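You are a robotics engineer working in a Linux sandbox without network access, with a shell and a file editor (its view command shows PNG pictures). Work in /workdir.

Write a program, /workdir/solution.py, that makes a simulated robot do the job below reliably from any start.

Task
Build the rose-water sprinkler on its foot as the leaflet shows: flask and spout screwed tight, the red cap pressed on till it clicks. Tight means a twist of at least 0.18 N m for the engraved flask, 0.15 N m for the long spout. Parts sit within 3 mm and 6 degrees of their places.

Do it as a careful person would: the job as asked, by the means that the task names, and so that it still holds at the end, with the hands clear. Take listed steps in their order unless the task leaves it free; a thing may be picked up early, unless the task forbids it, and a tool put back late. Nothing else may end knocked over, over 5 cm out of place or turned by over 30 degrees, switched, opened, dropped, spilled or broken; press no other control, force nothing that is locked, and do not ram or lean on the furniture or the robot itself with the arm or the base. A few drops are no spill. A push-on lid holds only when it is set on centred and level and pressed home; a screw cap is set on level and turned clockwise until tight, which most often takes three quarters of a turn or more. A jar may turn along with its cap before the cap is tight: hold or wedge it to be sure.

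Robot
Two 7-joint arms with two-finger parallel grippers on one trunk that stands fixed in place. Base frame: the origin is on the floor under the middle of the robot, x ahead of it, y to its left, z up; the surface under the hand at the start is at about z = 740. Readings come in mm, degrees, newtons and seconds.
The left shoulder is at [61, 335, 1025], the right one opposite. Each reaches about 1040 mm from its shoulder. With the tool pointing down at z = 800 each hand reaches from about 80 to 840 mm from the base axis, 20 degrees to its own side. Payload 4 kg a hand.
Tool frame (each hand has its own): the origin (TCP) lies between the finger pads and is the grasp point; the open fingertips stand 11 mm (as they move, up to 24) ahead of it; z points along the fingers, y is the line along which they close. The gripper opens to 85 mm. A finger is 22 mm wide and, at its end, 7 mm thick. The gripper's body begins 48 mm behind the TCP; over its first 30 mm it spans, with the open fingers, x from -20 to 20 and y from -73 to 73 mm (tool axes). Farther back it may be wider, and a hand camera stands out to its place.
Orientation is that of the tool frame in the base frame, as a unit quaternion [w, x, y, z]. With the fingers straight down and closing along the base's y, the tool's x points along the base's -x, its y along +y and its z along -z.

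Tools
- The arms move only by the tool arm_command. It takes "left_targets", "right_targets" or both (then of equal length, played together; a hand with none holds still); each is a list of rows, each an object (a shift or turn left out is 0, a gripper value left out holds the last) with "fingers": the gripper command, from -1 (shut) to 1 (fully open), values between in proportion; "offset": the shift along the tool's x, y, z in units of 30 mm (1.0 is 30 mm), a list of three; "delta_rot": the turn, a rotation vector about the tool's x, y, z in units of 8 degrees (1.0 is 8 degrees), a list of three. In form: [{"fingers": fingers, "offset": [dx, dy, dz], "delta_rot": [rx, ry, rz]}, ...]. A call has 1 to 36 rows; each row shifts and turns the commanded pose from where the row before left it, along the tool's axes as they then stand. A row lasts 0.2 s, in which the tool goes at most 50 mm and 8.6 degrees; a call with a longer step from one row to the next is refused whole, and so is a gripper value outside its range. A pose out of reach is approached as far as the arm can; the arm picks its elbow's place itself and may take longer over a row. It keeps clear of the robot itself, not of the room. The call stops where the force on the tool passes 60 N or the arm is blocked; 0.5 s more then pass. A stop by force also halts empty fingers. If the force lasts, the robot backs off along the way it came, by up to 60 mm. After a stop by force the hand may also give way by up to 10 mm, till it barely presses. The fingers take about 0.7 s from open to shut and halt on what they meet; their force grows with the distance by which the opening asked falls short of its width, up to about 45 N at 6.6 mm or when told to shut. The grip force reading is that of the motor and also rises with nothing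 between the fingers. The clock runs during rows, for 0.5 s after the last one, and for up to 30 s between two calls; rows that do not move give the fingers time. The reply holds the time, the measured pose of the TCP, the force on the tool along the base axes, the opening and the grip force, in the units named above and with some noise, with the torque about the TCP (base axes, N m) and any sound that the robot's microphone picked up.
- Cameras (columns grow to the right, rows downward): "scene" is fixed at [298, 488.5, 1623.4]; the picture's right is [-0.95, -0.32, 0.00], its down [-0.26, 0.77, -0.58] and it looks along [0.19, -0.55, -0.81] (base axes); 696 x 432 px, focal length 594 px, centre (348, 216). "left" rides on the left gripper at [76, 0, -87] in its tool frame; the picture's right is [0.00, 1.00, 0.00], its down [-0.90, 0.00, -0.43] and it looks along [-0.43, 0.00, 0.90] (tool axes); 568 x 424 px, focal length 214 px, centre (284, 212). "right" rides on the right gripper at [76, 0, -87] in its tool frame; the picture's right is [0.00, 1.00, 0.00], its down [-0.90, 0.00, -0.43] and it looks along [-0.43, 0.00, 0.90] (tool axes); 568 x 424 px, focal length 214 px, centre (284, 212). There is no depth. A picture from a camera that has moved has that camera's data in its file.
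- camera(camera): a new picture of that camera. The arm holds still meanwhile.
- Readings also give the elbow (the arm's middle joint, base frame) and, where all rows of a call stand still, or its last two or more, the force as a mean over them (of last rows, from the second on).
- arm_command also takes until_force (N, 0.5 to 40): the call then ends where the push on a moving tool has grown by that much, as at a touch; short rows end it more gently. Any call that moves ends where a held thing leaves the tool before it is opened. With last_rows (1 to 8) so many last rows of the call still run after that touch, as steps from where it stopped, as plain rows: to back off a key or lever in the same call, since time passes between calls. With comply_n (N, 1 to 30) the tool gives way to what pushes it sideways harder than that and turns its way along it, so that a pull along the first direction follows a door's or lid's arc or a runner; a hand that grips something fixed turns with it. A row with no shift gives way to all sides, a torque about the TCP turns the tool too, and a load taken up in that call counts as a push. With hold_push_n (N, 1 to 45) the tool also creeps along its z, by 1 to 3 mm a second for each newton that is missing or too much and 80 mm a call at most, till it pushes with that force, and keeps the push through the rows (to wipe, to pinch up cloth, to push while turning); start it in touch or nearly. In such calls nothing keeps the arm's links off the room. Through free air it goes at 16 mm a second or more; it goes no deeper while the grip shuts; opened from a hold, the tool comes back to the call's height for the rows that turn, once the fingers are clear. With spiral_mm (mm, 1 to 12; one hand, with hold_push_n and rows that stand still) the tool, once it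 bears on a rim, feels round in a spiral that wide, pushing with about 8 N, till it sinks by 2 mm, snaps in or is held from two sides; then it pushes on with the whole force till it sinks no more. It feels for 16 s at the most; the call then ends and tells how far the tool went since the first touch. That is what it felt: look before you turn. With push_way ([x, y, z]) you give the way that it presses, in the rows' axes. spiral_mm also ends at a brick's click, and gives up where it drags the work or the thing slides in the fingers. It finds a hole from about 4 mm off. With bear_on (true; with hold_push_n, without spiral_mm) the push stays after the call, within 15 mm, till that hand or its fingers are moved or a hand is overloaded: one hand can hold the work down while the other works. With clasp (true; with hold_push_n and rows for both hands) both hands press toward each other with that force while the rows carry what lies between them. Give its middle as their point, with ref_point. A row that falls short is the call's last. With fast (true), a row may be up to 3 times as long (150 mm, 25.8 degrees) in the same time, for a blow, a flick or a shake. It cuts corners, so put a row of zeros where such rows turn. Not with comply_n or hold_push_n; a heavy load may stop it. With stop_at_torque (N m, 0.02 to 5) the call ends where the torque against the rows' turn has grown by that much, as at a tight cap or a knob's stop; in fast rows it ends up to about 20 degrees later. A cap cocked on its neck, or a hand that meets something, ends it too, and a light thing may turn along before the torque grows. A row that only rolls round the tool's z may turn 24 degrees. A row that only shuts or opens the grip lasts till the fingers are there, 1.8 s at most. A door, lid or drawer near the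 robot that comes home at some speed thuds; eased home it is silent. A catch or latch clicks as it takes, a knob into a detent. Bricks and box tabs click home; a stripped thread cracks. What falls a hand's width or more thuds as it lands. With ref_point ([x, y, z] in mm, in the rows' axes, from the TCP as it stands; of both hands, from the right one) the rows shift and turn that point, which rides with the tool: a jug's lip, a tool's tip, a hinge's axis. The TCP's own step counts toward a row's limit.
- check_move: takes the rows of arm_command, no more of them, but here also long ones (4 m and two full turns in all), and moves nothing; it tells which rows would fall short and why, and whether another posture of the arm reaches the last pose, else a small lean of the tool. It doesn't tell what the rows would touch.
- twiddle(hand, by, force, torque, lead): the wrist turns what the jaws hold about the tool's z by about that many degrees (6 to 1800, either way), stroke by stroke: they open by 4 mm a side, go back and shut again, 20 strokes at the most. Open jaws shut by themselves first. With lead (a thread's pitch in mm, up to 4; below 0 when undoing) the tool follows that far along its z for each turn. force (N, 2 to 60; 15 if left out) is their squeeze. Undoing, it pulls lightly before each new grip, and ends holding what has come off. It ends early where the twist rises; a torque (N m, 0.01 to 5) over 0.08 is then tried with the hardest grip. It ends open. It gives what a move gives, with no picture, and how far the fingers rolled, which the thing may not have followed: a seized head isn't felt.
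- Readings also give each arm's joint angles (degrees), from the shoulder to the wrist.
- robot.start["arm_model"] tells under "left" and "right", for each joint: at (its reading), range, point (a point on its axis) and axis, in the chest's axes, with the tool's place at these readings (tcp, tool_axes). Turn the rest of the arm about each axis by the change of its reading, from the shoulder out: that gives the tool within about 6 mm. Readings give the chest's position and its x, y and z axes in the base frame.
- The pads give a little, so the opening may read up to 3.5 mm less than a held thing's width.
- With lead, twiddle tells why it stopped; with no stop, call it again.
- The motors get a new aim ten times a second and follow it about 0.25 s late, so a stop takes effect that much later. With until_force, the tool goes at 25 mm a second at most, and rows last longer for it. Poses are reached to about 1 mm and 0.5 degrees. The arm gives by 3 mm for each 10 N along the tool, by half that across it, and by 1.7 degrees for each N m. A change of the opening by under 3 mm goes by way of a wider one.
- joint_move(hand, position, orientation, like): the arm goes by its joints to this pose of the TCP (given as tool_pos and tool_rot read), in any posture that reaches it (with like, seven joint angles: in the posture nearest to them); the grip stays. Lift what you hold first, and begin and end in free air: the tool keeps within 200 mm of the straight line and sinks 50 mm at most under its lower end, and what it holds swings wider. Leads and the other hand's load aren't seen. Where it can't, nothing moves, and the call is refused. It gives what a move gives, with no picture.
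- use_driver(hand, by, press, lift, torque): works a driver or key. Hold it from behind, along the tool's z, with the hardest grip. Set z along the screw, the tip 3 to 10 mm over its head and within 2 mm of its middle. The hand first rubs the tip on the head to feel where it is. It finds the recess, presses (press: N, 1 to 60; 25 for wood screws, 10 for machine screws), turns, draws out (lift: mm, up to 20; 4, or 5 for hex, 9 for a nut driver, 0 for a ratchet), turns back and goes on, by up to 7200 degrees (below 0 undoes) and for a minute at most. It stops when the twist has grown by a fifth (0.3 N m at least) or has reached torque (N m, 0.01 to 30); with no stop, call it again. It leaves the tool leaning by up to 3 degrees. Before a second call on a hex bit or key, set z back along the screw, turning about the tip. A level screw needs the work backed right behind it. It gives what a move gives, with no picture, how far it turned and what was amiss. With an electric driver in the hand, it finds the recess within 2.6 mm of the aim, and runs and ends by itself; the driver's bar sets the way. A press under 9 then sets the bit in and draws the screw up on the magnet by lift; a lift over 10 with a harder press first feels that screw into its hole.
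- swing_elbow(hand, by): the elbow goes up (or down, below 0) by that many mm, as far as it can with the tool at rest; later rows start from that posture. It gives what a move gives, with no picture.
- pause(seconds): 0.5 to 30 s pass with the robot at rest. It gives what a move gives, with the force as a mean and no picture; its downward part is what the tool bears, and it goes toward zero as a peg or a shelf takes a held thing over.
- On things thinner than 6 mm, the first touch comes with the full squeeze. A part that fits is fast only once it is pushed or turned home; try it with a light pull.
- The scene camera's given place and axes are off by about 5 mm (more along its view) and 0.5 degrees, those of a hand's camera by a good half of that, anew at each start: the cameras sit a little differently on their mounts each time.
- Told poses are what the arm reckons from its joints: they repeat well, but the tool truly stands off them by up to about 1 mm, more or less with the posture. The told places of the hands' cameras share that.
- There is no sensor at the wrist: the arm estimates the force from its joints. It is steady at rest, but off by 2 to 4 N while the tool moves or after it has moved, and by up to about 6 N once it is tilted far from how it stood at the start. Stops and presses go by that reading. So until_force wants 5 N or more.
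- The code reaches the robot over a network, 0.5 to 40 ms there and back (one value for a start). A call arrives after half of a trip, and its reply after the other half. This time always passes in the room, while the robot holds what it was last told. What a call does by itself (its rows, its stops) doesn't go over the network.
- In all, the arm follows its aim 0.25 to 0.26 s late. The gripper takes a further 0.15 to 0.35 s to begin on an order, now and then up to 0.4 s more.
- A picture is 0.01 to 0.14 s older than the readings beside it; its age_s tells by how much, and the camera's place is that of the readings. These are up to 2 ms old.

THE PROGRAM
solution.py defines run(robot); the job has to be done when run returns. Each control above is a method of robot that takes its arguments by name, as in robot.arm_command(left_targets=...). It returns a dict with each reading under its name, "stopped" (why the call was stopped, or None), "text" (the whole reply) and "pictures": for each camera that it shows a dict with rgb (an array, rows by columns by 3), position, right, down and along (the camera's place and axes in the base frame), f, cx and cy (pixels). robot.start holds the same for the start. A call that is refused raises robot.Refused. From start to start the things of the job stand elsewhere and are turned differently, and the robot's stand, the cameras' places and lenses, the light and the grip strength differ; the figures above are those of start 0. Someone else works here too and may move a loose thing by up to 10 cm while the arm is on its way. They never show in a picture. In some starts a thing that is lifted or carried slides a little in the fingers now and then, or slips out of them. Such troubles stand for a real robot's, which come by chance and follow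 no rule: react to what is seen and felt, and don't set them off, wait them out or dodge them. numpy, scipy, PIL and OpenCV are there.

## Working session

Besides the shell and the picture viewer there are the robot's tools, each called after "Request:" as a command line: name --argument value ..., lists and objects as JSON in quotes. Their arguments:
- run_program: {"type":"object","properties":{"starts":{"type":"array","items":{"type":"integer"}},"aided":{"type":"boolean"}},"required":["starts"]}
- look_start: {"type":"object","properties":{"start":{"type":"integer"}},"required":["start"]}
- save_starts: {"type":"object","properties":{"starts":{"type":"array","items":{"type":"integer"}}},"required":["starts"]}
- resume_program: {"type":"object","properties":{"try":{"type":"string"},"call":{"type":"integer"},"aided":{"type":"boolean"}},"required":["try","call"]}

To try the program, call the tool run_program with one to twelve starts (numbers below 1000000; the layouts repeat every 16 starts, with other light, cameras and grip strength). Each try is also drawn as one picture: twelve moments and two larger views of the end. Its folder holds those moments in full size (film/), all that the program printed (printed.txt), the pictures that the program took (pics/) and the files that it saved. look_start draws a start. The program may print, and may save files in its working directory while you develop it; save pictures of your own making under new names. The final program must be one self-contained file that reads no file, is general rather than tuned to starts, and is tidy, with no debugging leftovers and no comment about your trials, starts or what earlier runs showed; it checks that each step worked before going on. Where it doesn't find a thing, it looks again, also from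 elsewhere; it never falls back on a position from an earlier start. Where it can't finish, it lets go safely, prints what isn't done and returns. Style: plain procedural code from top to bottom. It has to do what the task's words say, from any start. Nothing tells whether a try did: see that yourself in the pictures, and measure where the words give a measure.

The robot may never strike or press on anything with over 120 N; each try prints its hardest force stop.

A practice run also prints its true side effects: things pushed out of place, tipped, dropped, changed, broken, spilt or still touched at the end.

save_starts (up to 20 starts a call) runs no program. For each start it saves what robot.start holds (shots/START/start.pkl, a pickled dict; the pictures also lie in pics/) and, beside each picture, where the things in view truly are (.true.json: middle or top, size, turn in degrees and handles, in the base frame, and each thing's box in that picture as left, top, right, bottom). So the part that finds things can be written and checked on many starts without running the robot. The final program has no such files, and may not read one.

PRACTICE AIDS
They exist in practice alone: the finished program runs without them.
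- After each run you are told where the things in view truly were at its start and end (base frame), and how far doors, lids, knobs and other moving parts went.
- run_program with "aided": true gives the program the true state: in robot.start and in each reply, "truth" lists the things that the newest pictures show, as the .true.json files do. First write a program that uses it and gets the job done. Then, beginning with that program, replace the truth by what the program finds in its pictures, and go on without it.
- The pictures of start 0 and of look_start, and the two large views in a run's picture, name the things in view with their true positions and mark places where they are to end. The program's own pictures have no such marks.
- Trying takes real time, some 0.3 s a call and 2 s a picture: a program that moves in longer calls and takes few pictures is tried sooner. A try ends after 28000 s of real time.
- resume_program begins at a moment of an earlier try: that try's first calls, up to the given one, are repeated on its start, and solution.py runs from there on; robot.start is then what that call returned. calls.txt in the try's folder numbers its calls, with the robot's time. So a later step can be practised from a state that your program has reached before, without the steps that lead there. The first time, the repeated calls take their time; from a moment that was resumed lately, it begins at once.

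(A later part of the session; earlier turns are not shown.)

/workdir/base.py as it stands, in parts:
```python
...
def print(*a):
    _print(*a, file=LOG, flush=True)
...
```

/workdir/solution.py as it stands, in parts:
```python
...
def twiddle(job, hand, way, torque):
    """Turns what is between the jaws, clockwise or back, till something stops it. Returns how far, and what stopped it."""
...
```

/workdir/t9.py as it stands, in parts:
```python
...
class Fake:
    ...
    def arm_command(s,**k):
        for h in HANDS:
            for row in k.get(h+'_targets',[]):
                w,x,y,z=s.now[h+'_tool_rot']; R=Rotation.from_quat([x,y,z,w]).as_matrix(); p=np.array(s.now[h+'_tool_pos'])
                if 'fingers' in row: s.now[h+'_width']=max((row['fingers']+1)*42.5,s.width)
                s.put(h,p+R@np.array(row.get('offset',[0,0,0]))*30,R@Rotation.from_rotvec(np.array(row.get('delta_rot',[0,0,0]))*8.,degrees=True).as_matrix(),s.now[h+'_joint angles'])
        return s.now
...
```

```bash
cd /workdir && for r in 007 008 009 010; do echo "=== $r"; ls runs/${r}_start9 | tr '\n' ' '; echo; cat runs/${r}_start9/log.txt 2>/dev/null | cut -c1-210 | tail -42; done; sed -n '/^def run/,$p' runs/008_start9/solution.py | head -50
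```

```text
=== 007
calls.txt cup_side.pkl film film.png flask_side.pkl g_yaw0.pkl g_yaw90_45.pkl g_yaw90_85.pkl log.txt pics printed.txt solution.py 
move right [515. 110. 940.] err [-0.9  0.7 -0.2] 0.23  [0.8, 1.0, -1.6] 44.5 t 24.6
move right [515.  30. 900.] err [-1.   1.   0.2] 0.34  [2.2, 0.8, -1.5] 44.5 t 25.8
move right [517.   30.  833.3] err [-1.2  1.   0.1] 0.42  [1.0, -0.1, -0.9] 44.5 t 26.9
move right [517.   30.  806.3] err [-1.   1.3  2.7] 0.34 stopped in row 9 (right hand): the force [0.8, -0.1, 0.4] 44.5 t 29.8
down t 29.8 [516.   31.3 809. ] F [0.8, -0.1, 0.4] M [0.02, 0.09, -0.01] w 44.5 44.0 stopped in row 9 (right hand): the force on the tool changed by as much as was asked; the commanded pose now lies on the row'
grip right 62 61.9 0.0 None
move right [515.  30. 900.] err [ 0.3 -0.6  0.4] 0.18  [0.8, 0.9, -0.3] 61.9 t 32.4
move left [515.  318.8 991.1] err [-14.4 -92.9  12.7] 22.76  [-0.7, 2.8, -2.4] 85.3 t 33.1
move right [426. 170. 900.] err [ 1.3  0.1 -0.8] 0.43  [1.1, 0.4, -1.1] 84.7 t 36.1
TRUE engraved flask ([426.0, 170.0, 792.0], 29.0, 0, [752.0, 833.0])
move right [426. 170. 792.] err [ 0.9 -0.2 -0.4] 0.26  [0.9, 0.7, -0.5] 84.7 t 37.4
grip right 0 57.1 43.8 None
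grip t 39.5 [426.9 170.  791.8] F [0.3, 0.8, -0.2] M [-0.26, 0.01, -0.05] w 57.1 43.8 
move right [426. 170. 950.] err [-0.2 -1.5 -3.8] 0.81  [-0.8, -1.3, -7.6] 57.1 t 40.8
move right [515.  30. 950.] err [-0.1  0.6  1.5] 0.94  [1.3, 0.3, -2.7] 57.1 t 43.7
move left [515.  108.8 966.1] err [-14.8 113.1  36.7] 22.19  [0.2, 3.2, -0.9] 85.3 t 44.5
move left [515.  198.8 991.1] err [-16.1  21.7  11.8] 21.84  [0.3, 3.1, -1.3] 85.3 t 45.2
move right [515.  32. 850.] err [0.6 2.9 2.4] 0.7  [1.3, 0.6, -1.4] 57.1 t 46.4
move right [515.  32. 834.] err [ 0.7  1.8 12.9] 0.68 stopped in row 5 (right hand): the force [1.4, 1.5, 0.4] 57.1 t 47.9
down t 47.9 [515.7  33.8 846.9] F [1.4, 1.5, 0.4] M [-0.27, 0.16, -0.06] w 57.1 43.7 stopped in row 5 (right hand): the force on the tool changed by as much as was asked; the commanded pose now lies on the row'
spiral t 65.0 [514.4  29.7 842.4] F [4.9, -4.4, 8.1] M [-0.33, -0.03, 0.04] w 56.4 42.0 the right tool went since the first touch: [-1.3, -4.1, -4.6]
[25.5, 49.8, -25.0, 73.0, 21.3, 61.4, 16.3]
twiddle t 131.8 [515.8  28.9 841.7] F [0.4, 0.7, -0.2] M [-0.08, 0.03, 0.09] w 70.0 0.1 fingers rolled: 940.0 | strokes: 6
[56.0, 50.8, 36.5, 74.2, -31.4, 65.0, -167.6] [-0.003, -0.249, 0.969, 0.006]
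TRUE engraved flask ([515.0, 30.0, 839.0], 59.0, 0, [799.0, 880.0])
grip right 0 56.8 43.9 None
  yaw 118.1 Mz 0.1 
  yaw 117.1 Mz 0.05 
  yaw 116.1 Mz 0.05 
  yaw 115.1 Mz -0.02 
  yaw 114.2 Mz 0.01 
  yaw 113.0 Mz 0.06 
  yaw 111.9 Mz 0.07 
  yaw 111.0 Mz 0.08 
  yaw 110.0 Mz 0.04 
  yaw 109.0 Mz 0.16 
  yaw 108.1 Mz 0.13 
  yaw 107.1 Mz 0.1 
  yaw 106.1 Mz 0.11 
  yaw 105.1 Mz 0.1 
TRUE engraved flask ([515.0, 30.0, 839.0], 46.0, 0, [798.0, 880.0])
grip right 85 84.7 0.0 None
=== 008
calls.txt film film.png log.txt pics printed.txt solution.py 
  yaw 0.3 Mz 0.08 
  yaw -1.9 Mz -0.02 
  yaw -3.9 Mz 0.1 
  yaw -5.8 Mz 0.1 
  yaw -8.0 Mz 0.02 
  yaw -9.8 Mz 0.06 
  yaw -11.8 Mz 0.08 
  yaw -14.0 Mz 0.04 
  yaw -15.8 Mz 0.03 
  yaw -17.8 Mz 0.12 
  yaw -20.1 Mz 0.17 
  yaw -22.0 Mz 0.15 
  yaw -23.9 Mz 0.08 
  yaw -26.0 Mz 0.07 
  yaw -27.9 Mz 0.06 
  yaw -29.9 Mz 0.04 
  yaw -32.0 Mz 0.06 
  yaw -34.1 Mz 0.02 
  yaw -36.3 Mz 0.06 
  yaw -37.9 Mz 0.06 
  yaw -39.9 Mz -0.01 
  yaw -42.0 Mz 0.04 
  yaw -44.0 Mz 0.11 
  yaw -46.0 Mz 0.04 
  yaw -48.1 Mz 0.06 
  yaw -50.2 Mz -0.03 
  yaw -52.2 Mz 0.03 
  yaw -53.9 Mz 0.01 
  yaw -56.2 Mz 0.0 
  yaw -58.1 Mz -0.02 
  yaw -60.0 Mz -0.05 
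  yaw -62.0 Mz -0.03 
  yaw -64.1 Mz 0.01 
  yaw -65.8 Mz 0.04 
  yaw -68.1 Mz 0.03 
  yaw -70.0 Mz 0.01 
  yaw -72.2 Mz 0.05 
  yaw -74.1 Mz 0.03 
  yaw -76.1 Mz 0.07 
  yaw -78.1 Mz 0.08 
TRUE engraved flask ([508.0, 32.0, 843.0], -87.0, 4, [800.0, 886.0])
grip right 85 85.3 0.1 None
=== 009
calls.txt film film.png log.txt pics printed.txt solution.py 
twiddle t 158.7 [515.6  29.3 842.7] F [-0.1, 0.4, -0.3] M [-0.09, -0.02, -0.07] w 70.7 0.0 fingers rolled: 144.0 | strokes: 3 | stopped: the twist at the wrist rose to the torque asked for
[46.7, 47.7, 17.5, 73.6, -15.7, 61.1, -98.8]
TRUE engraved flask ([515.0, 30.0, 838.0], -101.0, 0, [798.0, 879.0])
[25.1, 50.2, -25.4, 72.3, 21.2, 62.2, -64.1]
grip right 0 57.1 43.6 None
  yaw -103.2 Mz 0.04 
  yaw -104.5 Mz 0.28 
  yaw -105.5 Mz 0.38 
  yaw -107.1 Mz 0.4 
  yaw -108.2 Mz 0.89 
  yaw -109.5 Mz 0.6 
  yaw -111.0 Mz 0.81 
  yaw -112.6 Mz 0.78 
  yaw -114.0 Mz 0.68 
  yaw -116.2 Mz 0.34 
  yaw -117.5 Mz 0.36 
  yaw -118.9 Mz 0.46 
  yaw -120.4 Mz 0.63 
  yaw -121.6 Mz 0.59 
  yaw -122.9 Mz 0.72 
  yaw -124.3 Mz 0.89 
  yaw -125.6 Mz 0.97 
  yaw -127.0 Mz 1.11 
  yaw -128.3 Mz 1.12 
  yaw -130.1 Mz 1.12 
  yaw -132.1 Mz 0.94 
  yaw -133.6 Mz 0.85 
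  yaw -135.3 Mz 0.63 
  yaw -136.9 Mz 0.67 
  yaw -138.2 Mz 0.73 
  yaw -139.5 Mz 0.81 
  yaw -141.2 Mz 0.76 
  yaw -142.5 Mz 0.79 
  yaw -144.1 Mz 0.79 
  yaw -145.2 Mz 0.7 
TRUE engraved flask ([515.0, 30.0, 838.0], -116.0, 0, [798.0, 879.0])
grip right 85 85.3 0.1 None
=== 010
calls.txt cap_done.pkl cap_held.pkl cap_hover.pkl cap_on.pkl cap_pressed.pkl film film.png log.txt pics printed.txt ring_done.pkl ring_held.pkl ring_hover.pkl ring_on.pkl solution.py spout_grip.pkl spout_hover.pkl spout_on.pkl spout_over.pkl 
  yaw -35.0 Mz 0.13 
  yaw -36.6 Mz 0.19 
  yaw -37.9 Mz 0.24 
  yaw -39.6 Mz 0.17 
  yaw -41.0 Mz 0.15 
  yaw -42.5 Mz 0.11 
  yaw -44.1 Mz 0.15 
  yaw -45.3 Mz 0.09 
  yaw -47.3 Mz 0.08 
  yaw -48.5 Mz 0.03 
  yaw -49.9 Mz 0.09 
  yaw -51.5 Mz 0.12 
  yaw -53.2 Mz 0.18 
TRUE long spout ([515.0, 30.0, 924.0], -108.0, 0, [870.0, 978.0])
grip right 45 44.9 0.1 None
move right [ 515.3   30.2 1021.1] err [-0.3  0.1 -0.2] 0.16  [1.2, 1.1, 0.1] 44.9 t 309.6
jm t 312.8 [ 489.6  -48.9 1040.3] F [0.8, 1.5, -0.1] M [-0.28, 0.05, -0.03] w 44.9 0.0 
[26.5, 29.4, -11.8, 69.0, 6.0, 82.1, 32.4]
move right [ 490.  -49. 1040.] err [-0.6  0.1 -0.4] 0.26  [0.1, 0.3, -0.8] 44.9 t 315.7
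move right [ 490.  -49. 1040.] err [-0.2  0.2  0.1] 0.3  [1.3, 1.5, 1.1] 44.9 t 317.3
move right [490. -49. 830.] err [-0.5  0.6 -0.3] 0.26  [0.8, 0.4, -0.5] 44.9 t 319.2
TRUE red cap ([490.0, -49.0, 764.0], -2.0, 0, [752.0, 776.0])
move right [490.  -49.  779.9] err [-0.1  0.6 -0.2] 0.11  [1.3, 0.8, -0.9] 44.9 t 321.8
at t 321.8 [489.9 -48.4 779.7] F [1.3, 0.8, -0.9] M [-0.15, 0.18, -0.12] w 44.9 0.1 
grip right 0 24.5 43.4 None
grip t 323.6 [490.  -48.3 779.9] F [1.3, 1.1, -0.5] M [-0.2, 0.18, -0.13] w 24.5 43.4 
move right [ 490.  -49. 1020.] err [ 0.   0.  -1.1] 0.26  [0.1, 1.6, -0.9] 24.5 t 326.1
TRUE red cap ([490.0, -50.0, 1003.0], -2.0, 0, [991.0, 1015.0])
move right [ 515.   30. 1020.] err [ 0.7 -0.8  1.6] 0.11  [1.4, 0.5, -0.7] 24.5 t 327.8
move right [ 515.   30. 1009.] err [ 0.1 -0.1  0.9] 0.26  [0.9, 1.0, -0.4] 24.5 t 328.5
move right [515.  30. 990.] err [0.  0.2 9.3] 0.11 stopped in row 7 (right hand): the force [0.5, 1.1, 1.1] 24.5 t 330.5
down t 330.5 [515.   30.2 999.3] F [0.5, 1.1, 1.1] M [-0.2, 0.18, 0.0] w 24.5 43.6 stopped in row 7 (right hand): the force on the tool changed by as much as was asked; the commanded pose now lies on the row's 
TRUE red cap ([515.0, 30.0, 983.0], -2.0, 0, [971.0, 995.0])
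push 10 t 332.1 [515.4  30.5 999.1] F [-0.2, -0.2, 8.9] M [-0.19, 0.25, -0.02] w 24.5 43.3 
push 15 t 333.6 [515.7  30.8 997.9] F [-2.7, -0.5, 14.8] M [-0.26, 0.2, 0.03] w 24.5 43.9 heard: snap
push 20 t 335.1 [515.3  30.7 997.8] F [-2.4, 0.6, 19.4] M [-0.37, 0.18, 0.08] w 24.5 43.7 
push 25 t 336.7 [515.1  30.7 993.3] F [-2.7, -2.0, 21.7] M [-0.15, 0.15, 0.05] w 24.5 43.8 
push 30 t 338.2 [515.6  31.1 980.7] F [-2.4, -2.1, 21.1] M [-0.16, 0.19, 0.05] w 24.5 44.0 
TRUE red cap ([516.0, 31.0, 982.0], -2.0, 0, [970.0, 994.0])
grip right 50 50.0 0.1 None
move right [ 515.   30. 1060.] err [ -0.2  -0.5 -16.7] 0.83  [0.4, 0.2, 0.1] 50.0 t 341.7
TRUE red cap ([515.0, 30.0, 982.0], -2.0, 0, [970.0, 994.0])
def run(robot):
    S['robot'] = robot; S['r'] = robot.start
    h = 'right'
    def stroke(deg, step, lead=1.5, **kw):
        n = int(np.ceil(abs(deg) / step))
        return cmd(h, [{'delta_rot': [0, 0, deg / n / 8], 'offset': [0, 0, lead * deg / 360 / n / 30]}] * n, **kw)
    def j(): return S['r']['right_joint angles']
    move(h, [515, 30, 842], yawR(-110))
    for k in range(5):
        grip(h, 68)
        roll(h, -(150 - j()[6])); print(j())
        grip(h, 55.5); show('grip', h)
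        r = stroke(300, 24, stop_at_torque=0.15); show('stroke', h); print(j())
        tr('engraved flask', h)
        if r['stopped']: break
    grip(h, 68)
    roll(h, -(100 - j()[6])); print(j())
    torque_curve(h, 45, 2.0)
    tr('engraved flask', h)
    grip(h, 85)
```

```bash
cd /workdir && sed -n '/TRUE long spout/,/TRUE red cap/p' runs/010_start9/log.txt | cut -c1-200 | awk '/yaw .* Mz/{printf "%s:%s ", $2,$4; next}{print}' | head -50; sed -n '/^def run/,$p' runs/010_start9/solution.py | head -60
```

```text
TRUE long spout ([565.0, -120.0, 806.0], -90.0, 0, [752.0, 860.0])
move right [ 565. -120.  844.] err [-0.1  0.2 -0.8] 0.14  [1.3, 1.7, -1.1] 47.3 t 182.6
grip right 0 15.3 43.6 None
grip t 183.9 [ 565.  -120.   843.7] F [1.2, 1.3, -1.3] M [-0.3, 0.21, 0.16] w 15.3 43.6 
TRUE long spout ([565.0, -120.0, 806.0], -90.0, 0, [752.0, 860.0])
move right [ 565. -120.  986.] err [-0.1 -0.8  0.7] 0.14  [1.0, -0.3, -1.1] 15.3 t 185.3
move right [516.  30. 986.] err [ 0.8 -0.5 -0.6] 0.25  [0.8, -0.6, -1.0] 15.3 t 186.7
move right [516.  30. 975.] err [ 0.4 -0.6 -0.2] 0.14  [1.6, 1.2, -0.2] 15.3 t 187.4
TRUE long spout ([516.0, 29.0, 937.0], -90.0, 0, [883.0, 991.0])
move right [516.  30. 958.] err [0.4 0.7 8. ] 0.14 stopped in row 6 (right hand): the force [0.5, -0.2, -0.7] 15.3 t 189.2
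down t 189.2 [516.4  30.7 966. ] F [0.5, -0.2, -0.7] M [0.04, 0.17, -0.18] w 15.3 43.9 stopped in row 6 (right hand): the force on the tool changed by as much as was asked; the commanded pose now lies
TRUE long spout ([516.0, 31.0, 928.0], -90.0, 0, [874.0, 983.0])
twiddle t 251.2 [515.7  30.7 961.6] F [0.5, 1.4, -0.2] M [-0.12, 0.08, -0.11] w 22.8 0.0 fingers rolled: 900.0 | strokes: 6
[51.9, 42.1, 29.1, 63.6, -19.6, 78.5, -160.5]
TRUE long spout ([515.0, 30.0, 925.0], 90.0, 0, [871.0, 979.0])
twiddle t 286.7 [515.6  30.1 961.1] F [1.2, 1.1, -0.2] M [-0.13, 0.2, -0.04] w 22.8 0.1 fingers rolled: 193.0 | strokes: 4 | stopped: the twist at the wrist rose to the torque asked for
[36.2, 40.7, -4.0, 62.9, 2.6, 76.2, -29.4]
TRUE long spout ([515.0, 30.0, 924.0], -104.0, 0, [870.0, 978.0])
grip right 0 15.3 43.9 None
-30.7:0.12 -31.8:0.2 -33.5:0.13 -35.0:0.13 -36.6:0.19 -37.9:0.24 -39.6:0.17 -41.0:0.15 -42.5:0.11 -44.1:0.15 -45.3:0.09 -47.3:0.08 -48.5:0.03 -49.9:0.09 -51.5:0.12 -53.2:0.18 TRUE long spout ([515.0, 30.0, 924.0], -108.0, 0, [870.0, 978.0])
grip right 45 44.9 0.1 None
move right [ 515.3   30.2 1021.1] err [-0.3  0.1 -0.2] 0.16  [1.2, 1.1, 0.1] 44.9 t 309.6
jm t 312.8 [ 489.6  -48.9 1040.3] F [0.8, 1.5, -0.1] M [-0.28, 0.05, -0.03] w 44.9 0.0 
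[26.5, 29.4, -11.8, 69.0, 6.0, 82.1, 32.4]
move right [ 490.  -49. 1040.] err [-0.6  0.1 -0.4] 0.26  [0.1, 0.3, -0.8] 44.9 t 315.7
move right [ 490.  -49. 1040.] err [-0.2  0.2  0.1] 0.3  [1.3, 1.5, 1.1] 44.9 t 317.3
move right [490. -49. 830.] err [-0.5  0.6 -0.3] 0.26  [0.8, 0.4, -0.5] 44.9 t 319.2
TRUE red cap ([490.0, -49.0, 764.0], -2.0, 0, [752.0, 776.0])
def run(robot):
    S['robot'] = robot; S['r'] = robot.start
    h = 'right'
    def j(): return S['r']['right_joint angles']
    def jm(p, R, like):
        x, y, z, w = Rot.from_matrix(R).as_quat()
        S['r'] = robot.joint_move(hand=h, position=list(map(float, p)), orientation=[w, x, y, z], like=like)
        S['aim' + h] = None
        show('jm', h); print(j())
    F = np.array([515, 30, 752.])
    p, R = pose(h)
    move(h, p + [0, 0, 110], R)
    Y = yawR(-135)
    jm([574, -60, 950], Y, [10, 50, -25, 73, 21, 61, 0])
    grip(h, 48)
    move(h, [574, -60, 815], Y)
    c = np.array(tr('blue ring', h, 'ring_hover')['centre'])
    move(h, [c[0], c[1], 752 + 1.5 + ext(30)], Y, step=10, until_force=8); show('at', h)
    grip(h, 0); show('grip', h)
    move(h, [c[0], c[1], 920], Y)
    tr('blue ring', h, 'ring_held')
    move(h, [F[0] + 1.5, F[1], 879 + 5 + 1.5 + ext(30)], Y)
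    move(h, [F[0] + 1.5, F[1], 856 - 3 + 1.5 + ext(30)], Y, step=3, until_force=6); show('down', h)
    tr('blue ring', h, 'ring_on')
    grip(h, 47)
    move(h, [F[0], F[1], 940], Y)
    tr('blue ring', h, 'ring_done')
    c = [565, -120]
    move(h, [c[0], c[1], 940], Y)
    tr('long spout', h, 'spout_hover')
    move(h, [c[0], c[1], 752 + 68 + 24], Y)
    grip(h, 0); show('grip', h)
    tr('long spout', h, 'spout_grip')
    move(h, [c[0], c[1], 879 + 68 + 24 + 15], Y)
    move(h, [F[0] + 1, F[1], 879 + 68 + 24 + 15], Y)
    move(h, [F[0] + 1, F[1], 879 + 68 + 24 + 4], Y)
    tr('long spout', h, 'spout_over')
    move(h, [F[0] + 1, F[1], 869 + 68 + 24 - 3], Y, step=3, until_force=6); show('down', h)
    tr('long spout', h, 'spout_on')
    if pose(h)[0][2] > 968.5:
        cmd(h, [{}] * 5, hold_push_n=8, spiral_mm=5); show('spiral', h)
    for i in range(3):
        S['r'] = robot.twiddle(hand=h, by=1500, force=20, torque=0.25, lead=1.5); show('twiddle', h); print(j())
        tr('long spout', h)
        if S['r']['stopped']: break
    roll(h, -50)
    torque_curve(h, 16, 1.5)
    tr('long spout', h)
    grip(h, 45)
    p, R = pose(h)
    move(h, p + [0, 0, 60], R)
    c = [490, -49]
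    Y = yawR(-110)
    jm([c[0], c[1], 1040], Y, [10, 50, -25, 73, 21, 61, 20])
    Y = yawR(-200)
    move(h, [c[0], c[1], 1040], Y)
    Y = yawR(-240)
    move(h, [c[0], c[1], 1040], Y)
    move(h, [c[0], c[1], 830], Y, step=30)
    c = np.array(tr('red cap', h, 'cap_hover')['centre'])
```

```bash
cd /workdir && for r in 014_start34 015_start34; do echo "=== $r"; cat runs/$r/log.txt | cut -c1-220 | awk '/yaw .* Mz/{printf "%s ", $0; next}{print}' | tail -45; done; for s in 32 34 40 41; do echo == $s; grep -E "twiddle|turned|stroke|bulb|yaw" runs/013_start$s/log.txt | cut -c1-200; done
```

```text
=== 014_start34
['stopped', 'text', 'time', 'left_tool_pos', 'left_tool_rot', 'left_force', 'left_mean force', 'left_moment', 'left_width', 'left_finger_force', 'left_joint angles', 'left_elbow', 'right_tool_pos', 'right_tool_rot', 'rig
0.13 fingers rolled: 2.0 | strokes: 2 | stopped: the twist at the wrist rose to the torque asked for (-85.0, 47.0) 551.2
0.15 fingers rolled: 17.0 | strokes: 2 | stopped: the twist at the wrist rose to the torque asked for (-84.0, 48.0) 564.1
0.17 fingers rolled: 60.0 | strokes: 1 (-86.0, 47.0) 572.2
0.19 fingers rolled: 60.0 | strokes: 2 (-87.0, 47.0) 585.8
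0.21 fingers rolled: 60.0 | strokes: 2 (-88.0, 47.0) 600.2
0.25 fingers rolled: 60.0 | strokes: 2 (-88.0, 47.0) 614.6
0.3 fingers rolled: 60.0 | strokes: 2 (-88.0, 47.0) 629.3
=== 015_start34
(-84.0, 47.0) [524.5  24.3 898.6] 45.6
   stopped stopped in row 5 (right hand): the torque grew by the amount asked; the commanded pose is now the measured one
0.12 2 turned -6.2 (-85.0, 48.0) [-1.9, -0.7, 3.7] [-0.25, -0.46, -0.06] stopped in row 5 (right hand): the torque grew by the amount asked; the commanded pose is now the measured one
   stopped stopped in row 3 (right hand): the torque grew by the amount asked; the commanded pose is now the measured one
0.16 2 turned -1.6 (-85.0, 48.0) [-0.5, -3.0, 3.5] [-0.15, -0.24, -0.02] stopped in row 3 (right hand): the torque grew by the amount asked; the commanded pose is now the measured one
   stopped stopped in row 4 (right hand): the torque grew by the amount asked; the commanded pose is now the measured one
0.2 2 turned -6.2 (-85.0, 48.0) [-0.6, -2.0, 2.9] [-0.21, -0.23, -0.03] stopped in row 4 (right hand): the torque grew by the amount asked; the commanded pose is now the measured one
   stopped stopped in row 3 (right hand): the torque grew by the amount asked; the commanded pose is now the measured one
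0.2 4 turned -8.2 (-85.0, 48.0) [-0.2, -1.7, 3.8] [-0.31, -0.34, 0.02] stopped in row 3 (right hand): the torque grew by the amount asked; the commanded pose is now the measured one
   stopped stopped in row 6 (right hand): the torque grew by the amount asked; the commanded pose is now the measured one
0.24 2 turned -8.5 (-86.0, 48.0) [-0.5, -2.5, 3.1] [-0.11, -0.36, 0.02] stopped in row 6 (right hand): the torque grew by the amount asked; the commanded pose is now the measured one
   stopped stopped in row 9 (right hand): the torque grew by the amount asked; the commanded pose is now the measured one
0.28 2 turned -16.1 (-91.0, 47.0) [0.0, -1.5, 5.1] [-0.44, -0.26, 0.11] stopped in row 9 (right hand): the torque grew by the amount asked; the commanded pose is now the measured one
   stopped stopped in row 9 (right hand): the torque grew by the amount asked; the commanded pose is now the measured one
0.35 2 turned -15.8 (-92.0, 47.0) [0.2, -0.8, 3.9] [-0.32, -0.14, 0.09] stopped in row 9 (right hand): the torque grew by the amount asked; the commanded pose is now the measured one
== 32
twiddle engraved flask [514.9 -19.4 839.4] fingers rolled: 870.0 | strokes: 6 ('TRUE', [515.0, -20.0, 839.0], 'yaw', 92.0, 'tilt', 0, 'flask yaw', 92.0)
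twiddle engraved flask [515.  -19.6 840.2] fingers rolled: 219.0 | strokes: 4 | stopped: the twist at the wrist rose to the torque asked for ('TRUE', [515.0, -20.0, 838.0], 'yaw', -141.0, 'tilt', 0, '
twiddle long spout [514.6 -19.6 944.2] fingers rolled: 940.0 | strokes: 6 ('TRUE', [515.0, -20.0, 924.0], 'yaw', 65.0, 'tilt', 0, 'flask yaw', -144.0)
twiddle long spout [514.6 -19.2 943.8] fingers rolled: 144.0 | strokes: 3 | stopped: the twist at the wrist rose to the torque asked for ('TRUE', [515.0, -20.0, 924.0], 'yaw', -84.0, 'tilt', 0, 'flask
bulb 25.6 43.2
   turned ('TRUE', [515.0, -20.0, 924.0], 'yaw', -88.0, 'tilt', 0, 'flask yaw', -144.0) 
   turned ('TRUE', [515.0, -20.0, 924.0], 'yaw', -92.0, 'tilt', 0, 'flask yaw', -144.0) 
   turned ('TRUE', [516.0, -20.0, 924.0], 'yaw', -97.0, 'tilt', 0, 'flask yaw', -144.0) 
   turned ('TRUE', [515.0, -20.0, 924.0], 'yaw', -97.0, 'tilt', 0, 'flask yaw', -144.0) 
   turned ('TRUE', [516.0, -21.0, 924.0], 'yaw', -97.0, 'tilt', 0, 'flask yaw', -144.0) 
== 34
twiddle engraved flask [515.8  30.2 839.5] fingers rolled: 940.0 | strokes: 6 ('TRUE', [515.0, 30.0, 839.0], 'yaw', -151.0, 'tilt', 0, 'flask yaw', -151.0)
twiddle engraved flask [516.   30.1 839.6] fingers rolled: 144.0 | strokes: 3 | stopped: the twist at the wrist rose to the torque asked for ('TRUE', [515.0, 30.0, 838.0], 'yaw', 50.0, 'tilt', 0, 'fla
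twiddle long spout [514.5  30.  945.2] fingers rolled: 830.0 | strokes: 6 ('TRUE', [515.0, 30.0, 925.0], 'yaw', 176.0, 'tilt', 0, 'flask yaw', 47.0)
twiddle long spout [514.9  30.1 945. ] fingers rolled: 277.0 | strokes: 4 | stopped: the twist at the wrist rose to the torque asked for ('TRUE', [515.0, 30.0, 924.0], 'yaw', -84.0, 'tilt', 0, 'flask 
bulb 26.0 20.8
   turned ('TRUE', [517.0, 30.0, 924.0], 'yaw', -86.0, 'tilt', 1, 'flask yaw', 47.0) 
   turned ('TRUE', [517.0, 30.0, 924.0], 'yaw', -92.0, 'tilt', 1, 'flask yaw', 47.0) 
   turned ('TRUE', [517.0, 30.0, 924.0], 'yaw', -93.0, 'tilt', 1, 'flask yaw', 46.0) 
   turned ('TRUE', [516.0, 31.0, 924.0], 'yaw', -94.0, 'tilt', 0, 'flask yaw', 46.0) 
   turned ('TRUE', [516.0, 33.0, 924.0], 'yaw', -94.0, 'tilt', 1, 'flask yaw', 46.0) 
== 40
twiddle engraved flask [464.9 -70.3 839.7] fingers rolled: 950.0 | strokes: 6 ('TRUE', [465.0, -70.0, 839.0], 'yaw', 137.0, 'tilt', 0, 'flask yaw', 137.0)
twiddle engraved flask [464.9 -69.6 840.8] fingers rolled: 143.0 | strokes: 3 | stopped: the twist at the wrist rose to the torque asked for ('TRUE', [465.0, -70.0, 838.0], 'yaw', -16.0, 'tilt', 0, 'f
twiddle long spout [465.5 -70.7 945.3] fingers rolled: 890.0 | strokes: 6 ('TRUE', [465.0, -70.0, 925.0], 'yaw', 115.0, 'tilt', 0, 'flask yaw', -18.0)
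twiddle long spout [465.8 -71.4 945.3] fingers rolled: 191.0 | strokes: 4 | stopped: the twist at the wrist rose to the torque asked for ('TRUE', [465.0, -70.0, 924.0], 'yaw', -85.0, 'tilt', 0, 'flask
bulb 25.5 33.2
   turned ('TRUE', [465.0, -70.0, 924.0], 'yaw', -93.0, 'tilt', 0, 'flask yaw', -19.0) 
   turned ('TRUE', [465.0, -70.0, 924.0], 'yaw', -95.0, 'tilt', 0, 'flask yaw', -19.0) 
   turned ('TRUE', [465.0, -70.0, 924.0], 'yaw', -95.0, 'tilt', 0, 'flask yaw', -19.0) 
   turned ('TRUE', [465.0, -70.0, 924.0], 'yaw', -95.0, 'tilt', 0, 'flask yaw', -19.0) 
   turned ('TRUE', [465.0, -70.0, 924.0], 'yaw', -95.0, 'tilt', 0, 'flask yaw', -19.0) 
== 41
twiddle engraved flask [515.3  28.9 839.7] fingers rolled: 770.0 | strokes: 5 ('TRUE', [515.0, 30.0, 840.0], 'yaw', -20.0, 'tilt', 0, 'flask yaw', -20.0)
twiddle engraved flask [514.7  29.5 839.7] fingers rolled: 322.0 | strokes: 4 | stopped: the twist at the wrist rose to the torque asked for ('TRUE', [515.0, 30.0, 838.0], 'yaw', 9.0, 'tilt', 0, 'flas
twiddle long spout [514.7  29.8 945.9] fingers rolled: 930.0 | strokes: 6 ('TRUE', [515.0, 30.0, 925.0], 'yaw', 76.0, 'tilt', 0, 'flask yaw', 7.0)
twiddle long spout [514.8  30.1 945.8] fingers rolled: 154.0 | strokes: 3 | stopped: the twist at the wrist rose to the torque asked for ('TRUE', [515.0, 30.0, 924.0], 'yaw', -85.0, 'tilt', 0, 'flask 
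bulb 26.0 24.8
   turned ('TRUE', [514.0, 30.0, 924.0], 'yaw', -86.0, 'tilt', 0, 'flask yaw', 6.0) 
   turned ('TRUE', [515.0, 30.0, 924.0], 'yaw', -91.0, 'tilt', 0, 'flask yaw', 6.0) 
   turned ('TRUE', [515.0, 29.0, 924.0], 'yaw', -93.0, 'tilt', 0, 'flask yaw', 6.0) 
   turned ('TRUE', [514.0, 30.0, 924.0], 'yaw', -93.0, 'tilt', 0, 'flask yaw', 6.0) 
   turned ('TRUE', [515.0, 30.0, 924.0], 'yaw', -94.0, 'tilt', 0, 'flask yaw', 6.0) 
```

```bash
cd /workdir
cat > measure.py <<'E'
import numpy as np
from scipy.spatial.transform import Rotation


def run(robot):
    def truth():
        t = {x['name']: x for x in robot.camera(camera='right')['truth']}
        return t.get('long spout'), t.get('engraved flask')
    spout, flask = truth()
    now = robot.pause(seconds=0.5)
    def go(place, step, **kw):
        nonlocal now
        w, x, y, z = now['right_tool_rot']
        d = (np.array(place) - now['right_tool_pos']) @ Rotation.from_quat([x, y, z, w]).as_matrix()
        n = int(np.linalg.norm(d) / step) + 1
        now = robot.arm_command(right_targets=[{'offset': list(d / n / 30)}] * n, **kw)
    c = np.array(spout['centre'])
    now = robot.arm_command(right_targets=[{'fingers': 31 / 42.5 - 1}])
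    go([c[0], c[1], now['right_tool_pos'][2]], 10)
    go([c[0], c[1], 944], 5, until_force=8)
    print('before: spout', spout['yaw'], 'flask', flask['yaw'])
    for torque in (0.15, 0.18, 0.21, 0.25, 0.3):
        now = robot.twiddle(hand='right', by=40, force=20, torque=torque, lead=1.5)
        s, f = truth()
        print(torque, 'reached' if 'twist' in str(now['stopped']) else 'slipped', now['fingers rolled'], 'spout', s and s['yaw'], 'flask', f and f['yaw'])
    now = robot.arm_command(right_targets=[{'fingers': -1}])
    print('grip', now['right_finger_force'])
    now = robot.arm_command(right_targets=[{'fingers': 0}])
    go([c[0], c[1], 1030], 10)
E
cp measure.py solution.py
for s in 1000 1001 1002 1003 1004 1005 1006 1007 1010 1012 1013 1015; do awk -v s=$s '/twiddle/{n=0} /camera/{n++; if(n==2) c=$1" "$2} END{print s, c}' runs/019_start$s/calls.txt; done
```

```text
1000 192 676.9
1001 138 514.9
1002 149 554.0
1003 140 546.7
1004 151 564.6
1005 151 548.9
1006 136 535.3
1007 139 536.3
1010 230 780.1
1012 138 525.3
1013 170 605.4
1015 184 646.1
```

Request:
resume_program --try "019_start1001" --call 138 --aided true

```text
start 1001: the program ran to its end; ended at 586 s after 18 calls; force stops 0; side effects: none; picture: runs/020_start1001/film.png
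truly, at the start (base frame, mm): fluted cup middle [611.0, 30.0, 758.0], turned 85.0 degrees; blue ring middle [574.0, -60.0, 758.0], turned 32.0 degrees; engraved flask middle [426.0, 170.0, 792.0], turned 29.0 degrees; long spout middle [565.0, -120.0, 806.0], turned -90.0 degrees; red cap middle [490.0, -49.0, 764.0], turned -2.0 degrees; tumbler middle [575.0, -332.0, 769.0], turned -90.0 degrees; sprinkler foot middle [515.0, 30.0, 779.0], turned -90.0 degrees; red work board middle [515.0, 30.0, 751.0], turned -90.0 degrees; tumbler middle [656.0, -332.0, 769.0], turned -90.0 degrees; tumbler middle [575.0, -413.0, 769.0], turned -90.0 degrees; tumbler middle [656.0, -413.0, 769.0], turned -90.0 degrees; tumbler middle [575.0, -494.0, 769.0], turned -90.0 degrees; tumbler middle [656.0, -494.0, 769.0], turned -90.0 degrees; sprinkler leaflet middle [820.0, -18.0, 873.0], turned -104.0 degrees
truly, at the end (base frame, mm): fluted cup middle [515.0, 31.0, 792.0], turned 69.0 degrees; blue ring middle [515.0, 30.0, 864.0], turned 65.0 degrees; engraved flask middle [515.0, 30.0, 838.0], turned 5.0 degrees; long spout middle [515.0, 30.0, 924.0], turned -99.0 degrees; red cap middle [490.0, -49.0, 764.0], turned -2.0 degrees; sprinkler foot middle [515.0, 30.0, 779.0], turned -92.0 degrees; red work board middle [515.0, 30.0, 751.0], turned -90.0 degrees; sprinkler leaflet middle [820.0, -18.0, 873.0], turned -104.0 degrees
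truly, parts that move: brown carton left bottom flap turns from 90 (shut) to 0 (open) degrees: 0 at the start, 0 to 0 on the way, 0 at the end; brown carton front bottom flap turns from 90 (shut) to 0 (open) degrees: 0 at the start, 0 to 0 on the way, 0 at the end; brown carton left wall turns from 90 (shut) to 0 (open) degrees: 2 at the start, 2 to 2 on the way, 2 at the end; brown carton left top flap turns from 90 (shut) to 0 (open) degrees: 0 at the start, 0 to 0 on the way, 0 at the end; brown carton front top flap turns from 90 (shut) to 0 (open) degrees: 0 at the start, 0 to 0 on the way, 0 at the end
before: spout -98.0 flask 5.0
0.15 reached 2.0 spout -98.0 flask 6.0
0.18 reached 21.0 spout -96.0 flask 7.0
0.21 reached 19.0 spout -99.0 flask 5.0
0.25 slipped 40.0 spout -99.0 flask 5.0
0.3 slipped 40.0 spout -99.0 flask 5.0
grip 42.6
```

Request:
resume_program --try "019_start1000" --call 192 --aided true

```text
start 1000: the program ran to its end; ended at 745 s after 18 calls; force stops 0; side effects: none; picture: runs/021_start1000/film.png
truly, at the start (base frame, mm): fluted cup middle [393.0, 168.0, 758.0], turned -80.0 degrees; blue ring middle [336.0, -298.0, 752.0], turned 100.0 degrees; engraved flask middle [677.0, 85.0, 763.0], turned 83.0 degrees; long spout middle [515.0, -220.0, 806.0], turned -90.0 degrees; red cap middle [419.0, 1.0, 764.0], turned -170.0 degrees; sprinkler foot middle [465.0, -70.0, 779.0], turned -90.0 degrees; red work board middle [465.0, -70.0, 751.0], turned -90.0 degrees; tumbler middle [525.0, -432.0, 769.0], turned -90.0 degrees; tumbler middle [606.0, -432.0, 769.0], turned -90.0 degrees; sprinkler leaflet middle [799.0, -164.0, 873.0], turned -78.0 degrees; tumbler middle [525.0, -513.0, 769.0], turned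 -90.0 degrees; tumbler middle [606.0, -513.0, 769.0], turned -90.0 degrees; unfinished tray middle [675.0, 425.0, 761.0], turned -150.0 degrees; tumbler middle [525.0, -594.0, 769.0], turned -90.0 degrees
truly, at the end (base frame, mm): fluted cup middle [464.0, -70.0, 792.0], turned -83.0 degrees; blue ring middle [465.0, -69.0, 864.0], turned 66.0 degrees; engraved flask middle [465.0, -70.0, 838.0], turned -59.0 degrees; long spout middle [465.0, -70.0, 924.0], turned -98.0 degrees; red cap middle [419.0, 1.0, 764.0], turned -170.0 degrees; sprinkler foot middle [465.0, -70.0, 779.0], turned -92.0 degrees; red work board middle [465.0, -70.0, 751.0], turned -90.0 degrees; sprinkler leaflet middle [799.0, -164.0, 873.0], turned -78.0 degrees; unfinished tray middle [675.0, 425.0, 761.0], turned -150.0 degrees
truly, parts that move: brown carton left bottom flap turns from 90 (shut) to 0 (open) degrees: 0 at the start, 0 to 0 on the way, 0 at the end; brown carton left wall turns from 90 (shut) to 0 (open) degrees: 2 at the start, 2 to 2 on the way, 2 at the end; brown carton front bottom flap turns from 90 (shut) to 0 (open) degrees: 0 at the start, 0 to 0 on the way, 0 at the end; brown carton left top flap turns from 90 (shut) to 0 (open) degrees: 0 at the start, 0 to 0 on the way, 0 at the end
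before: spout -97.0 flask -59.0
0.15 reached 1.0 spout -95.0 flask -57.0
0.18 reached 18.0 spout -97.0 flask -59.0
0.21 reached 21.0 spout -96.0 flask -57.0
0.25 slipped 40.0 spout -98.0 flask -59.0
0.3 slipped 40.0 spout -98.0 flask -59.0
grip 43.2
```

Request:
resume_program --try "019_start1002" --call 149 --aided true

```text
start 1002: the program ran to its end; ended at 625 s after 18 calls; force stops 0; side effects: none; picture: runs/022_start1002/film.png
truly, at the start (base frame, mm): fluted cup middle [417.0, 272.0, 758.0], turned -64.0 degrees; blue ring middle [450.0, -115.0, 758.0], turned -92.0 degrees; engraved flask middle [621.0, 234.0, 792.0], turned -134.0 degrees; long spout middle [565.0, -70.0, 806.0], turned -90.0 degrees; red cap middle [397.0, 179.0, 764.0], turned -25.0 degrees; sprinkler foot middle [515.0, 80.0, 779.0], turned -90.0 degrees; red work board middle [515.0, 80.0, 751.0], turned -90.0 degrees; tumbler middle [575.0, -282.0, 769.0], turned -90.0 degrees; tumbler middle [656.0, -282.0, 769.0], turned -90.0 degrees; tumbler middle [575.0, -363.0, 769.0], turned -90.0 degrees; sprinkler leaflet middle [834.0, -46.0, 873.0], turned -84.0 degrees; tumbler middle [656.0, -363.0, 769.0], turned -90.0 degrees
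truly, at the end (base frame, mm): fluted cup middle [515.0, 80.0, 792.0], turned -48.0 degrees; blue ring middle [515.0, 80.0, 864.0], turned -111.0 degrees; engraved flask middle [515.0, 80.0, 838.0], turned 178.0 degrees; long spout middle [515.0, 80.0, 924.0], turned -96.0 degrees; red cap middle [397.0, 179.0, 764.0], turned -25.0 degrees; sprinkler foot middle [515.0, 80.0, 779.0], turned -92.0 degrees; red work board middle [515.0, 80.0, 751.0], turned -90.0 degrees; sprinkler leaflet middle [834.0, -46.0, 873.0], turned -84.0 degrees
truly, parts that move: brown carton left bottom flap turns from 90 (shut) to 0 (open) degrees: 0 at the start, 0 to 0 on the way, 0 at the end; brown carton front bottom flap turns from 90 (shut) to 0 (open) degrees: 0 at the start, 0 to 0 on the way, 0 at the end; brown carton left wall turns from 90 (shut) to 0 (open) degrees: 2 at the start, 2 to 2 on the way, 2 at the end; brown carton left top flap turns from 90 (shut) to 0 (open) degrees: 0 at the start, 0 to 0 on the way, 0 at the end; brown carton front top flap turns from 90 (shut) to 0 (open) degrees: 0 at the start, 0 to 0 on the way, 0 at the end; brown carton back bottom flap turns from 90 (shut) to 0 (open) degrees: 0 at the start, 0 to 0 on the way, 0 at the end
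before: spout -95.0 flask 178.0
0.15 reached 2.0 spout -94.0 flask 179.0
0.18 reached 17.0 spout -94.0 flask 179.0
0.21 slipped 40.0 spout -96.0 flask 178.0
0.25 slipped 40.0 spout -96.0 flask 178.0
0.3 slipped 40.0 spout -96.0 flask 178.0
grip 31.1
```

Request:
resume_program --try "019_start1003" --call 140 --aided true

```text
start 1003: the program ran to its end; ended at 612 s after 18 calls; force stops 0; side effects: none; picture: runs/023_start1003/film.png
truly, at the start (base frame, mm): fluted cup middle [535.0, -158.0, 758.0], turned 164.0 degrees; blue ring middle [375.0, -178.0, 758.0], turned -80.0 degrees; engraved flask middle [379.0, 146.0, 792.0], turned 1.0 degrees; long spout middle [515.0, -220.0, 806.0], turned -90.0 degrees; red cap middle [363.0, -391.0, 753.0], turned -58.0 degrees; tumbler middle [525.0, -513.0, 769.0], turned -90.0 degrees; tumbler middle [525.0, -594.0, 769.0], turned -90.0 degrees; tumbler middle [606.0, -513.0, 769.0], turned -90.0 degrees; tumbler middle [606.0, -594.0, 769.0], turned -90.0 degrees; tumbler middle [525.0, -432.0, 769.0], turned -90.0 degrees; tumbler middle [606.0, -432.0, 769.0], turned -90.0 degrees; shipping label middle [643.0, -720.0, 815.0], turned -90.0 degrees; brown carton left top flap middle [493.0, -740.0, 748.0], turned to 0.0 degrees (shut 90.0, open 0.0); label feeder middle [676.0, -720.0, 777.0], turned -90.0 degrees; brown carton left wall middle [415.0, -740.0, 748.0], turned to 2.0 degrees (shut 90.0, open 0.0); brown carton front top flap middle [497.0, -770.0, 742.0], turned to 0.0 degrees (shut 90.0, open 0.0)
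truly, at the end (base frame, mm): fluted cup middle [465.0, -70.0, 792.0], turned 177.0 degrees; blue ring middle [466.0, -70.0, 864.0], turned -83.0 degrees; engraved flask middle [465.0, -70.0, 838.0], turned -24.0 degrees; long spout middle [465.0, -70.0, 924.0], turned -95.0 degrees; red cap middle [363.0, -391.0, 753.0], turned -58.0 degrees; sprinkler foot middle [465.0, -70.0, 779.0], turned -92.0 degrees; red work board middle [465.0, -70.0, 751.0], turned -90.0 degrees; sprinkler leaflet middle [768.0, -98.0, 873.0], turned -79.0 degrees; unfinished tray middle [675.0, 425.0, 761.0], turned -150.0 degrees
truly, parts that move: brown carton left top flap turns from 90 (shut) to 0 (open) degrees: 0 at the start, 0 to 0 on the way, 0 at the end; brown carton left wall turns from 90 (shut) to 0 (open) degrees: 2 at the start, 2 to 2 on the way, 2 at the end; brown carton front top flap turns from 90 (shut) to 0 (open) degrees: 0 at the start, 0 to 0 on the way, 0 at the end; brown carton left bottom flap turns from 90 (shut) to 0 (open) degrees: 0 at the start, 0 to 0 on the way, 0 at the end; brown carton front bottom flap turns from 90 (shut) to 0 (open) degrees: 0 at the start, 0 to 0 on the way, 0 at the end
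before: spout -95.0 flask -24.0
0.15 reached 2.0 spout -95.0 flask -24.0
0.18 slipped 40.0 spout -93.0 flask -23.0
0.21 slipped 40.0 spout -94.0 flask -23.0
0.25 slipped 40.0 spout -95.0 flask -24.0
0.3 slipped 40.0 spout -95.0 flask -24.0
grip 30.7
```

Request:
resume_program --try "019_start1004" --call 151 --aided true

```text
start 1004: the program ran to its end; ended at 629 s after 18 calls; force stops 0; side effects: none; picture: runs/024_start1004/film.png
truly, at the start (base frame, mm): fluted cup middle [702.0, 75.0, 750.0], turned -175.0 degrees; blue ring middle [467.0, -275.0, 758.0], turned 151.0 degrees; engraved flask middle [670.0, -1.0, 792.0], turned -180.0 degrees; long spout middle [615.0, -220.0, 806.0], turned -90.0 degrees; red cap middle [554.0, -182.0, 764.0], turned -81.0 degrees; sprinkler foot middle [565.0, -70.0, 779.0], turned -90.0 degrees; tumbler middle [625.0, -432.0, 769.0], turned -90.0 degrees; red work board middle [565.0, -70.0, 751.0], turned -90.0 degrees; tumbler middle [706.0, -432.0, 769.0], turned -90.0 degrees; tumbler middle [625.0, -513.0, 769.0], turned -90.0 degrees; tumbler middle [706.0, -513.0, 769.0], turned -90.0 degrees; sprinkler leaflet middle [866.0, -163.0, 873.0], turned -93.0 degrees
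truly, at the end (base frame, mm): fluted cup middle [565.0, -71.0, 792.0], turned 129.0 degrees; blue ring middle [565.0, -70.0, 864.0], turned 177.0 degrees; engraved flask middle [565.0, -70.0, 838.0], turned 157.0 degrees; long spout middle [565.0, -70.0, 924.0], turned -94.0 degrees; red cap middle [554.0, -182.0, 764.0], turned -81.0 degrees; sprinkler foot middle [565.0, -70.0, 779.0], turned -92.0 degrees; red work board middle [565.0, -70.0, 751.0], turned -90.0 degrees; sprinkler leaflet middle [866.0, -163.0, 873.0], turned -93.0 degrees
truly, parts that move: brown carton left bottom flap turns from 90 (shut) to 0 (open) degrees: 0 at the start, 0 to 0 on the way, 0 at the end; brown carton front bottom flap turns from 90 (shut) to 0 (open) degrees: 0 at the start, 0 to 0 on the way, 0 at the end; brown carton left wall turns from 90 (shut) to 0 (open) degrees: 2 at the start, 2 to 2 on the way, 2 at the end
before: spout -94.0 flask 157.0
0.15 reached 15.0 spout -92.0 flask 159.0
0.18 reached 12.0 spout -93.0 flask 158.0
0.21 slipped 40.0 spout -94.0 flask 157.0
0.25 slipped 40.0 spout -94.0 flask 157.0
0.3 slipped 40.0 spout -94.0 flask 157.0
grip 30.3
```

Request:
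resume_program --try "019_start1005" --call 151 --aided true

```text
start 1005: the program ran to its end; ended at 608 s after 18 calls; force stops 0; side effects: none; picture: runs/025_start1005/film.png
truly, at the start (base frame, mm): fluted cup middle [366.0, -102.0, 758.0], turned 54.0 degrees; blue ring middle [549.0, -111.0, 758.0], turned -149.0 degrees; engraved flask middle [545.0, 63.0, 792.0], turned -109.0 degrees; long spout middle [515.0, -220.0, 806.0], turned -90.0 degrees; red cap middle [348.0, 15.0, 764.0], turned 73.0 degrees; tumbler middle [525.0, -432.0, 769.0], turned -90.0 degrees; tumbler middle [606.0, -432.0, 769.0], turned -90.0 degrees; tumbler middle [525.0, -513.0, 769.0], turned -90.0 degrees; tumbler middle [606.0, -513.0, 769.0], turned -90.0 degrees; sprinkler foot middle [465.0, -70.0, 779.0], turned -90.0 degrees; tumbler middle [525.0, -594.0, 769.0], turned -90.0 degrees; red work board middle [465.0, -70.0, 751.0], turned -90.0 degrees; sprinkler leaflet middle [786.0, -187.0, 873.0], turned -80.0 degrees; tumbler middle [606.0, -594.0, 769.0], turned -90.0 degrees; unfinished tray middle [675.0, 425.0, 761.0], turned -150.0 degrees; shipping label middle [643.0, -720.0, 815.0], turned -90.0 degrees
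truly, at the end (base frame, mm): fluted cup middle [465.0, -70.0, 792.0], turned 7.0 degrees; blue ring middle [466.0, -70.0, 864.0], turned -124.0 degrees; engraved flask middle [465.0, -70.0, 838.0], turned -146.0 degrees; long spout middle [465.0, -70.0, 924.0], turned -91.0 degrees; red cap middle [348.0, 15.0, 764.0], turned 73.0 degrees; sprinkler foot middle [465.0, -70.0, 779.0], turned -92.0 degrees; red work board middle [465.0, -70.0, 751.0], turned -90.0 degrees; sprinkler leaflet middle [786.0, -187.0, 873.0], turned -80.0 degrees; unfinished tray middle [675.0, 425.0, 761.0], turned -150.0 degrees
truly, parts that move: brown carton left bottom flap turns from 90 (shut) to 0 (open) degrees: 0 at the start, 0 to 0 on the way, 0 at the end; brown carton left wall turns from 90 (shut) to 0 (open) degrees: 2 at the start, 2 to 2 on the way, 2 at the end; brown carton front bottom flap turns from 90 (shut) to 0 (open) degrees: 0 at the start, 0 to 0 on the way, 0 at the end; brown carton left top flap turns from 90 (shut) to 0 (open) degrees: 0 at the start, 0 to 0 on the way, 0 at the end
before: spout -90.0 flask -146.0
0.15 slipped 40.0 spout -90.0 flask -146.0
0.18 slipped 40.0 spout -90.0 flask -146.0
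0.21 slipped 40.0 spout -91.0 flask -146.0
0.25 slipped 40.0 spout -91.0 flask -146.0
0.3 slipped 40.0 spout -91.0 flask -146.0
grip 23.4
```

Request:
resume_program --try "019_start1006" --call 136 --aided true

```text
start 1006: the program ran to its end; ended at 593 s after 18 calls; force stops 0; side effects: none; picture: runs/026_start1006/film.png
truly, at the start (base frame, mm): fluted cup middle [624.0, 31.0, 746.0], turned -108.0 degrees; blue ring middle [505.0, -204.0, 758.0], turned -129.0 degrees; engraved flask middle [351.0, 54.0, 792.0], turned 107.0 degrees; long spout middle [515.0, -120.0, 806.0], turned -90.0 degrees; red cap middle [603.0, -33.0, 752.0], turned 52.0 degrees; tumbler middle [525.0, -332.0, 769.0], turned -90.0 degrees; sprinkler foot middle [465.0, 30.0, 779.0], turned -90.0 degrees; red work board middle [465.0, 30.0, 751.0], turned -90.0 degrees; tumbler middle [606.0, -332.0, 769.0], turned -90.0 degrees; tumbler middle [525.0, -413.0, 769.0], turned -90.0 degrees; tumbler middle [606.0, -413.0, 769.0], turned -90.0 degrees; sprinkler leaflet middle [793.0, -3.0, 873.0], turned -90.0 degrees; tumbler middle [525.0, -494.0, 769.0], turned -90.0 degrees; tumbler middle [606.0, -494.0, 769.0], turned -90.0 degrees
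truly, at the end (base frame, mm): fluted cup middle [465.0, 30.0, 792.0], turned -125.0 degrees; blue ring middle [465.0, 30.0, 864.0], turned -132.0 degrees; engraved flask middle [465.0, 30.0, 838.0], turned 96.0 degrees; long spout middle [465.0, 30.0, 924.0], turned -91.0 degrees; red cap middle [603.0, -33.0, 752.0], turned 52.0 degrees; sprinkler foot middle [465.0, 30.0, 779.0], turned -92.0 degrees; red work board middle [465.0, 30.0, 751.0], turned -90.0 degrees; sprinkler leaflet middle [793.0, -3.0, 873.0], turned -90.0 degrees; unfinished tray middle [675.0, 525.0, 761.0], turned -150.0 degrees
truly, parts that move: brown carton left bottom flap turns from 90 (shut) to 0 (open) degrees: 0 at the start, 0 to 0 on the way, 0 at the end; brown carton left wall turns from 90 (shut) to 0 (open) degrees: 2 at the start, 2 to 2 on the way, 2 at the end; brown carton front bottom flap turns from 90 (shut) to 0 (open) degrees: 0 at the start, 0 to 0 on the way, 0 at the end; brown carton left top flap turns from 90 (shut) to 0 (open) degrees: 0 at the start, 0 to 0 on the way, 0 at the end; brown carton front top flap turns from 90 (shut) to 0 (open) degrees: 0 at the start, 0 to 0 on the way, 0 at the end
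before: spout -91.0 flask 96.0
0.15 slipped 40.0 spout -91.0 flask 96.0
0.18 slipped 40.0 spout -91.0 flask 96.0
0.21 slipped 40.0 spout -91.0 flask 96.0
0.25 slipped 40.0 spout -91.0 flask 96.0
0.3 slipped 40.0 spout -91.0 flask 96.0
grip 23.3
```

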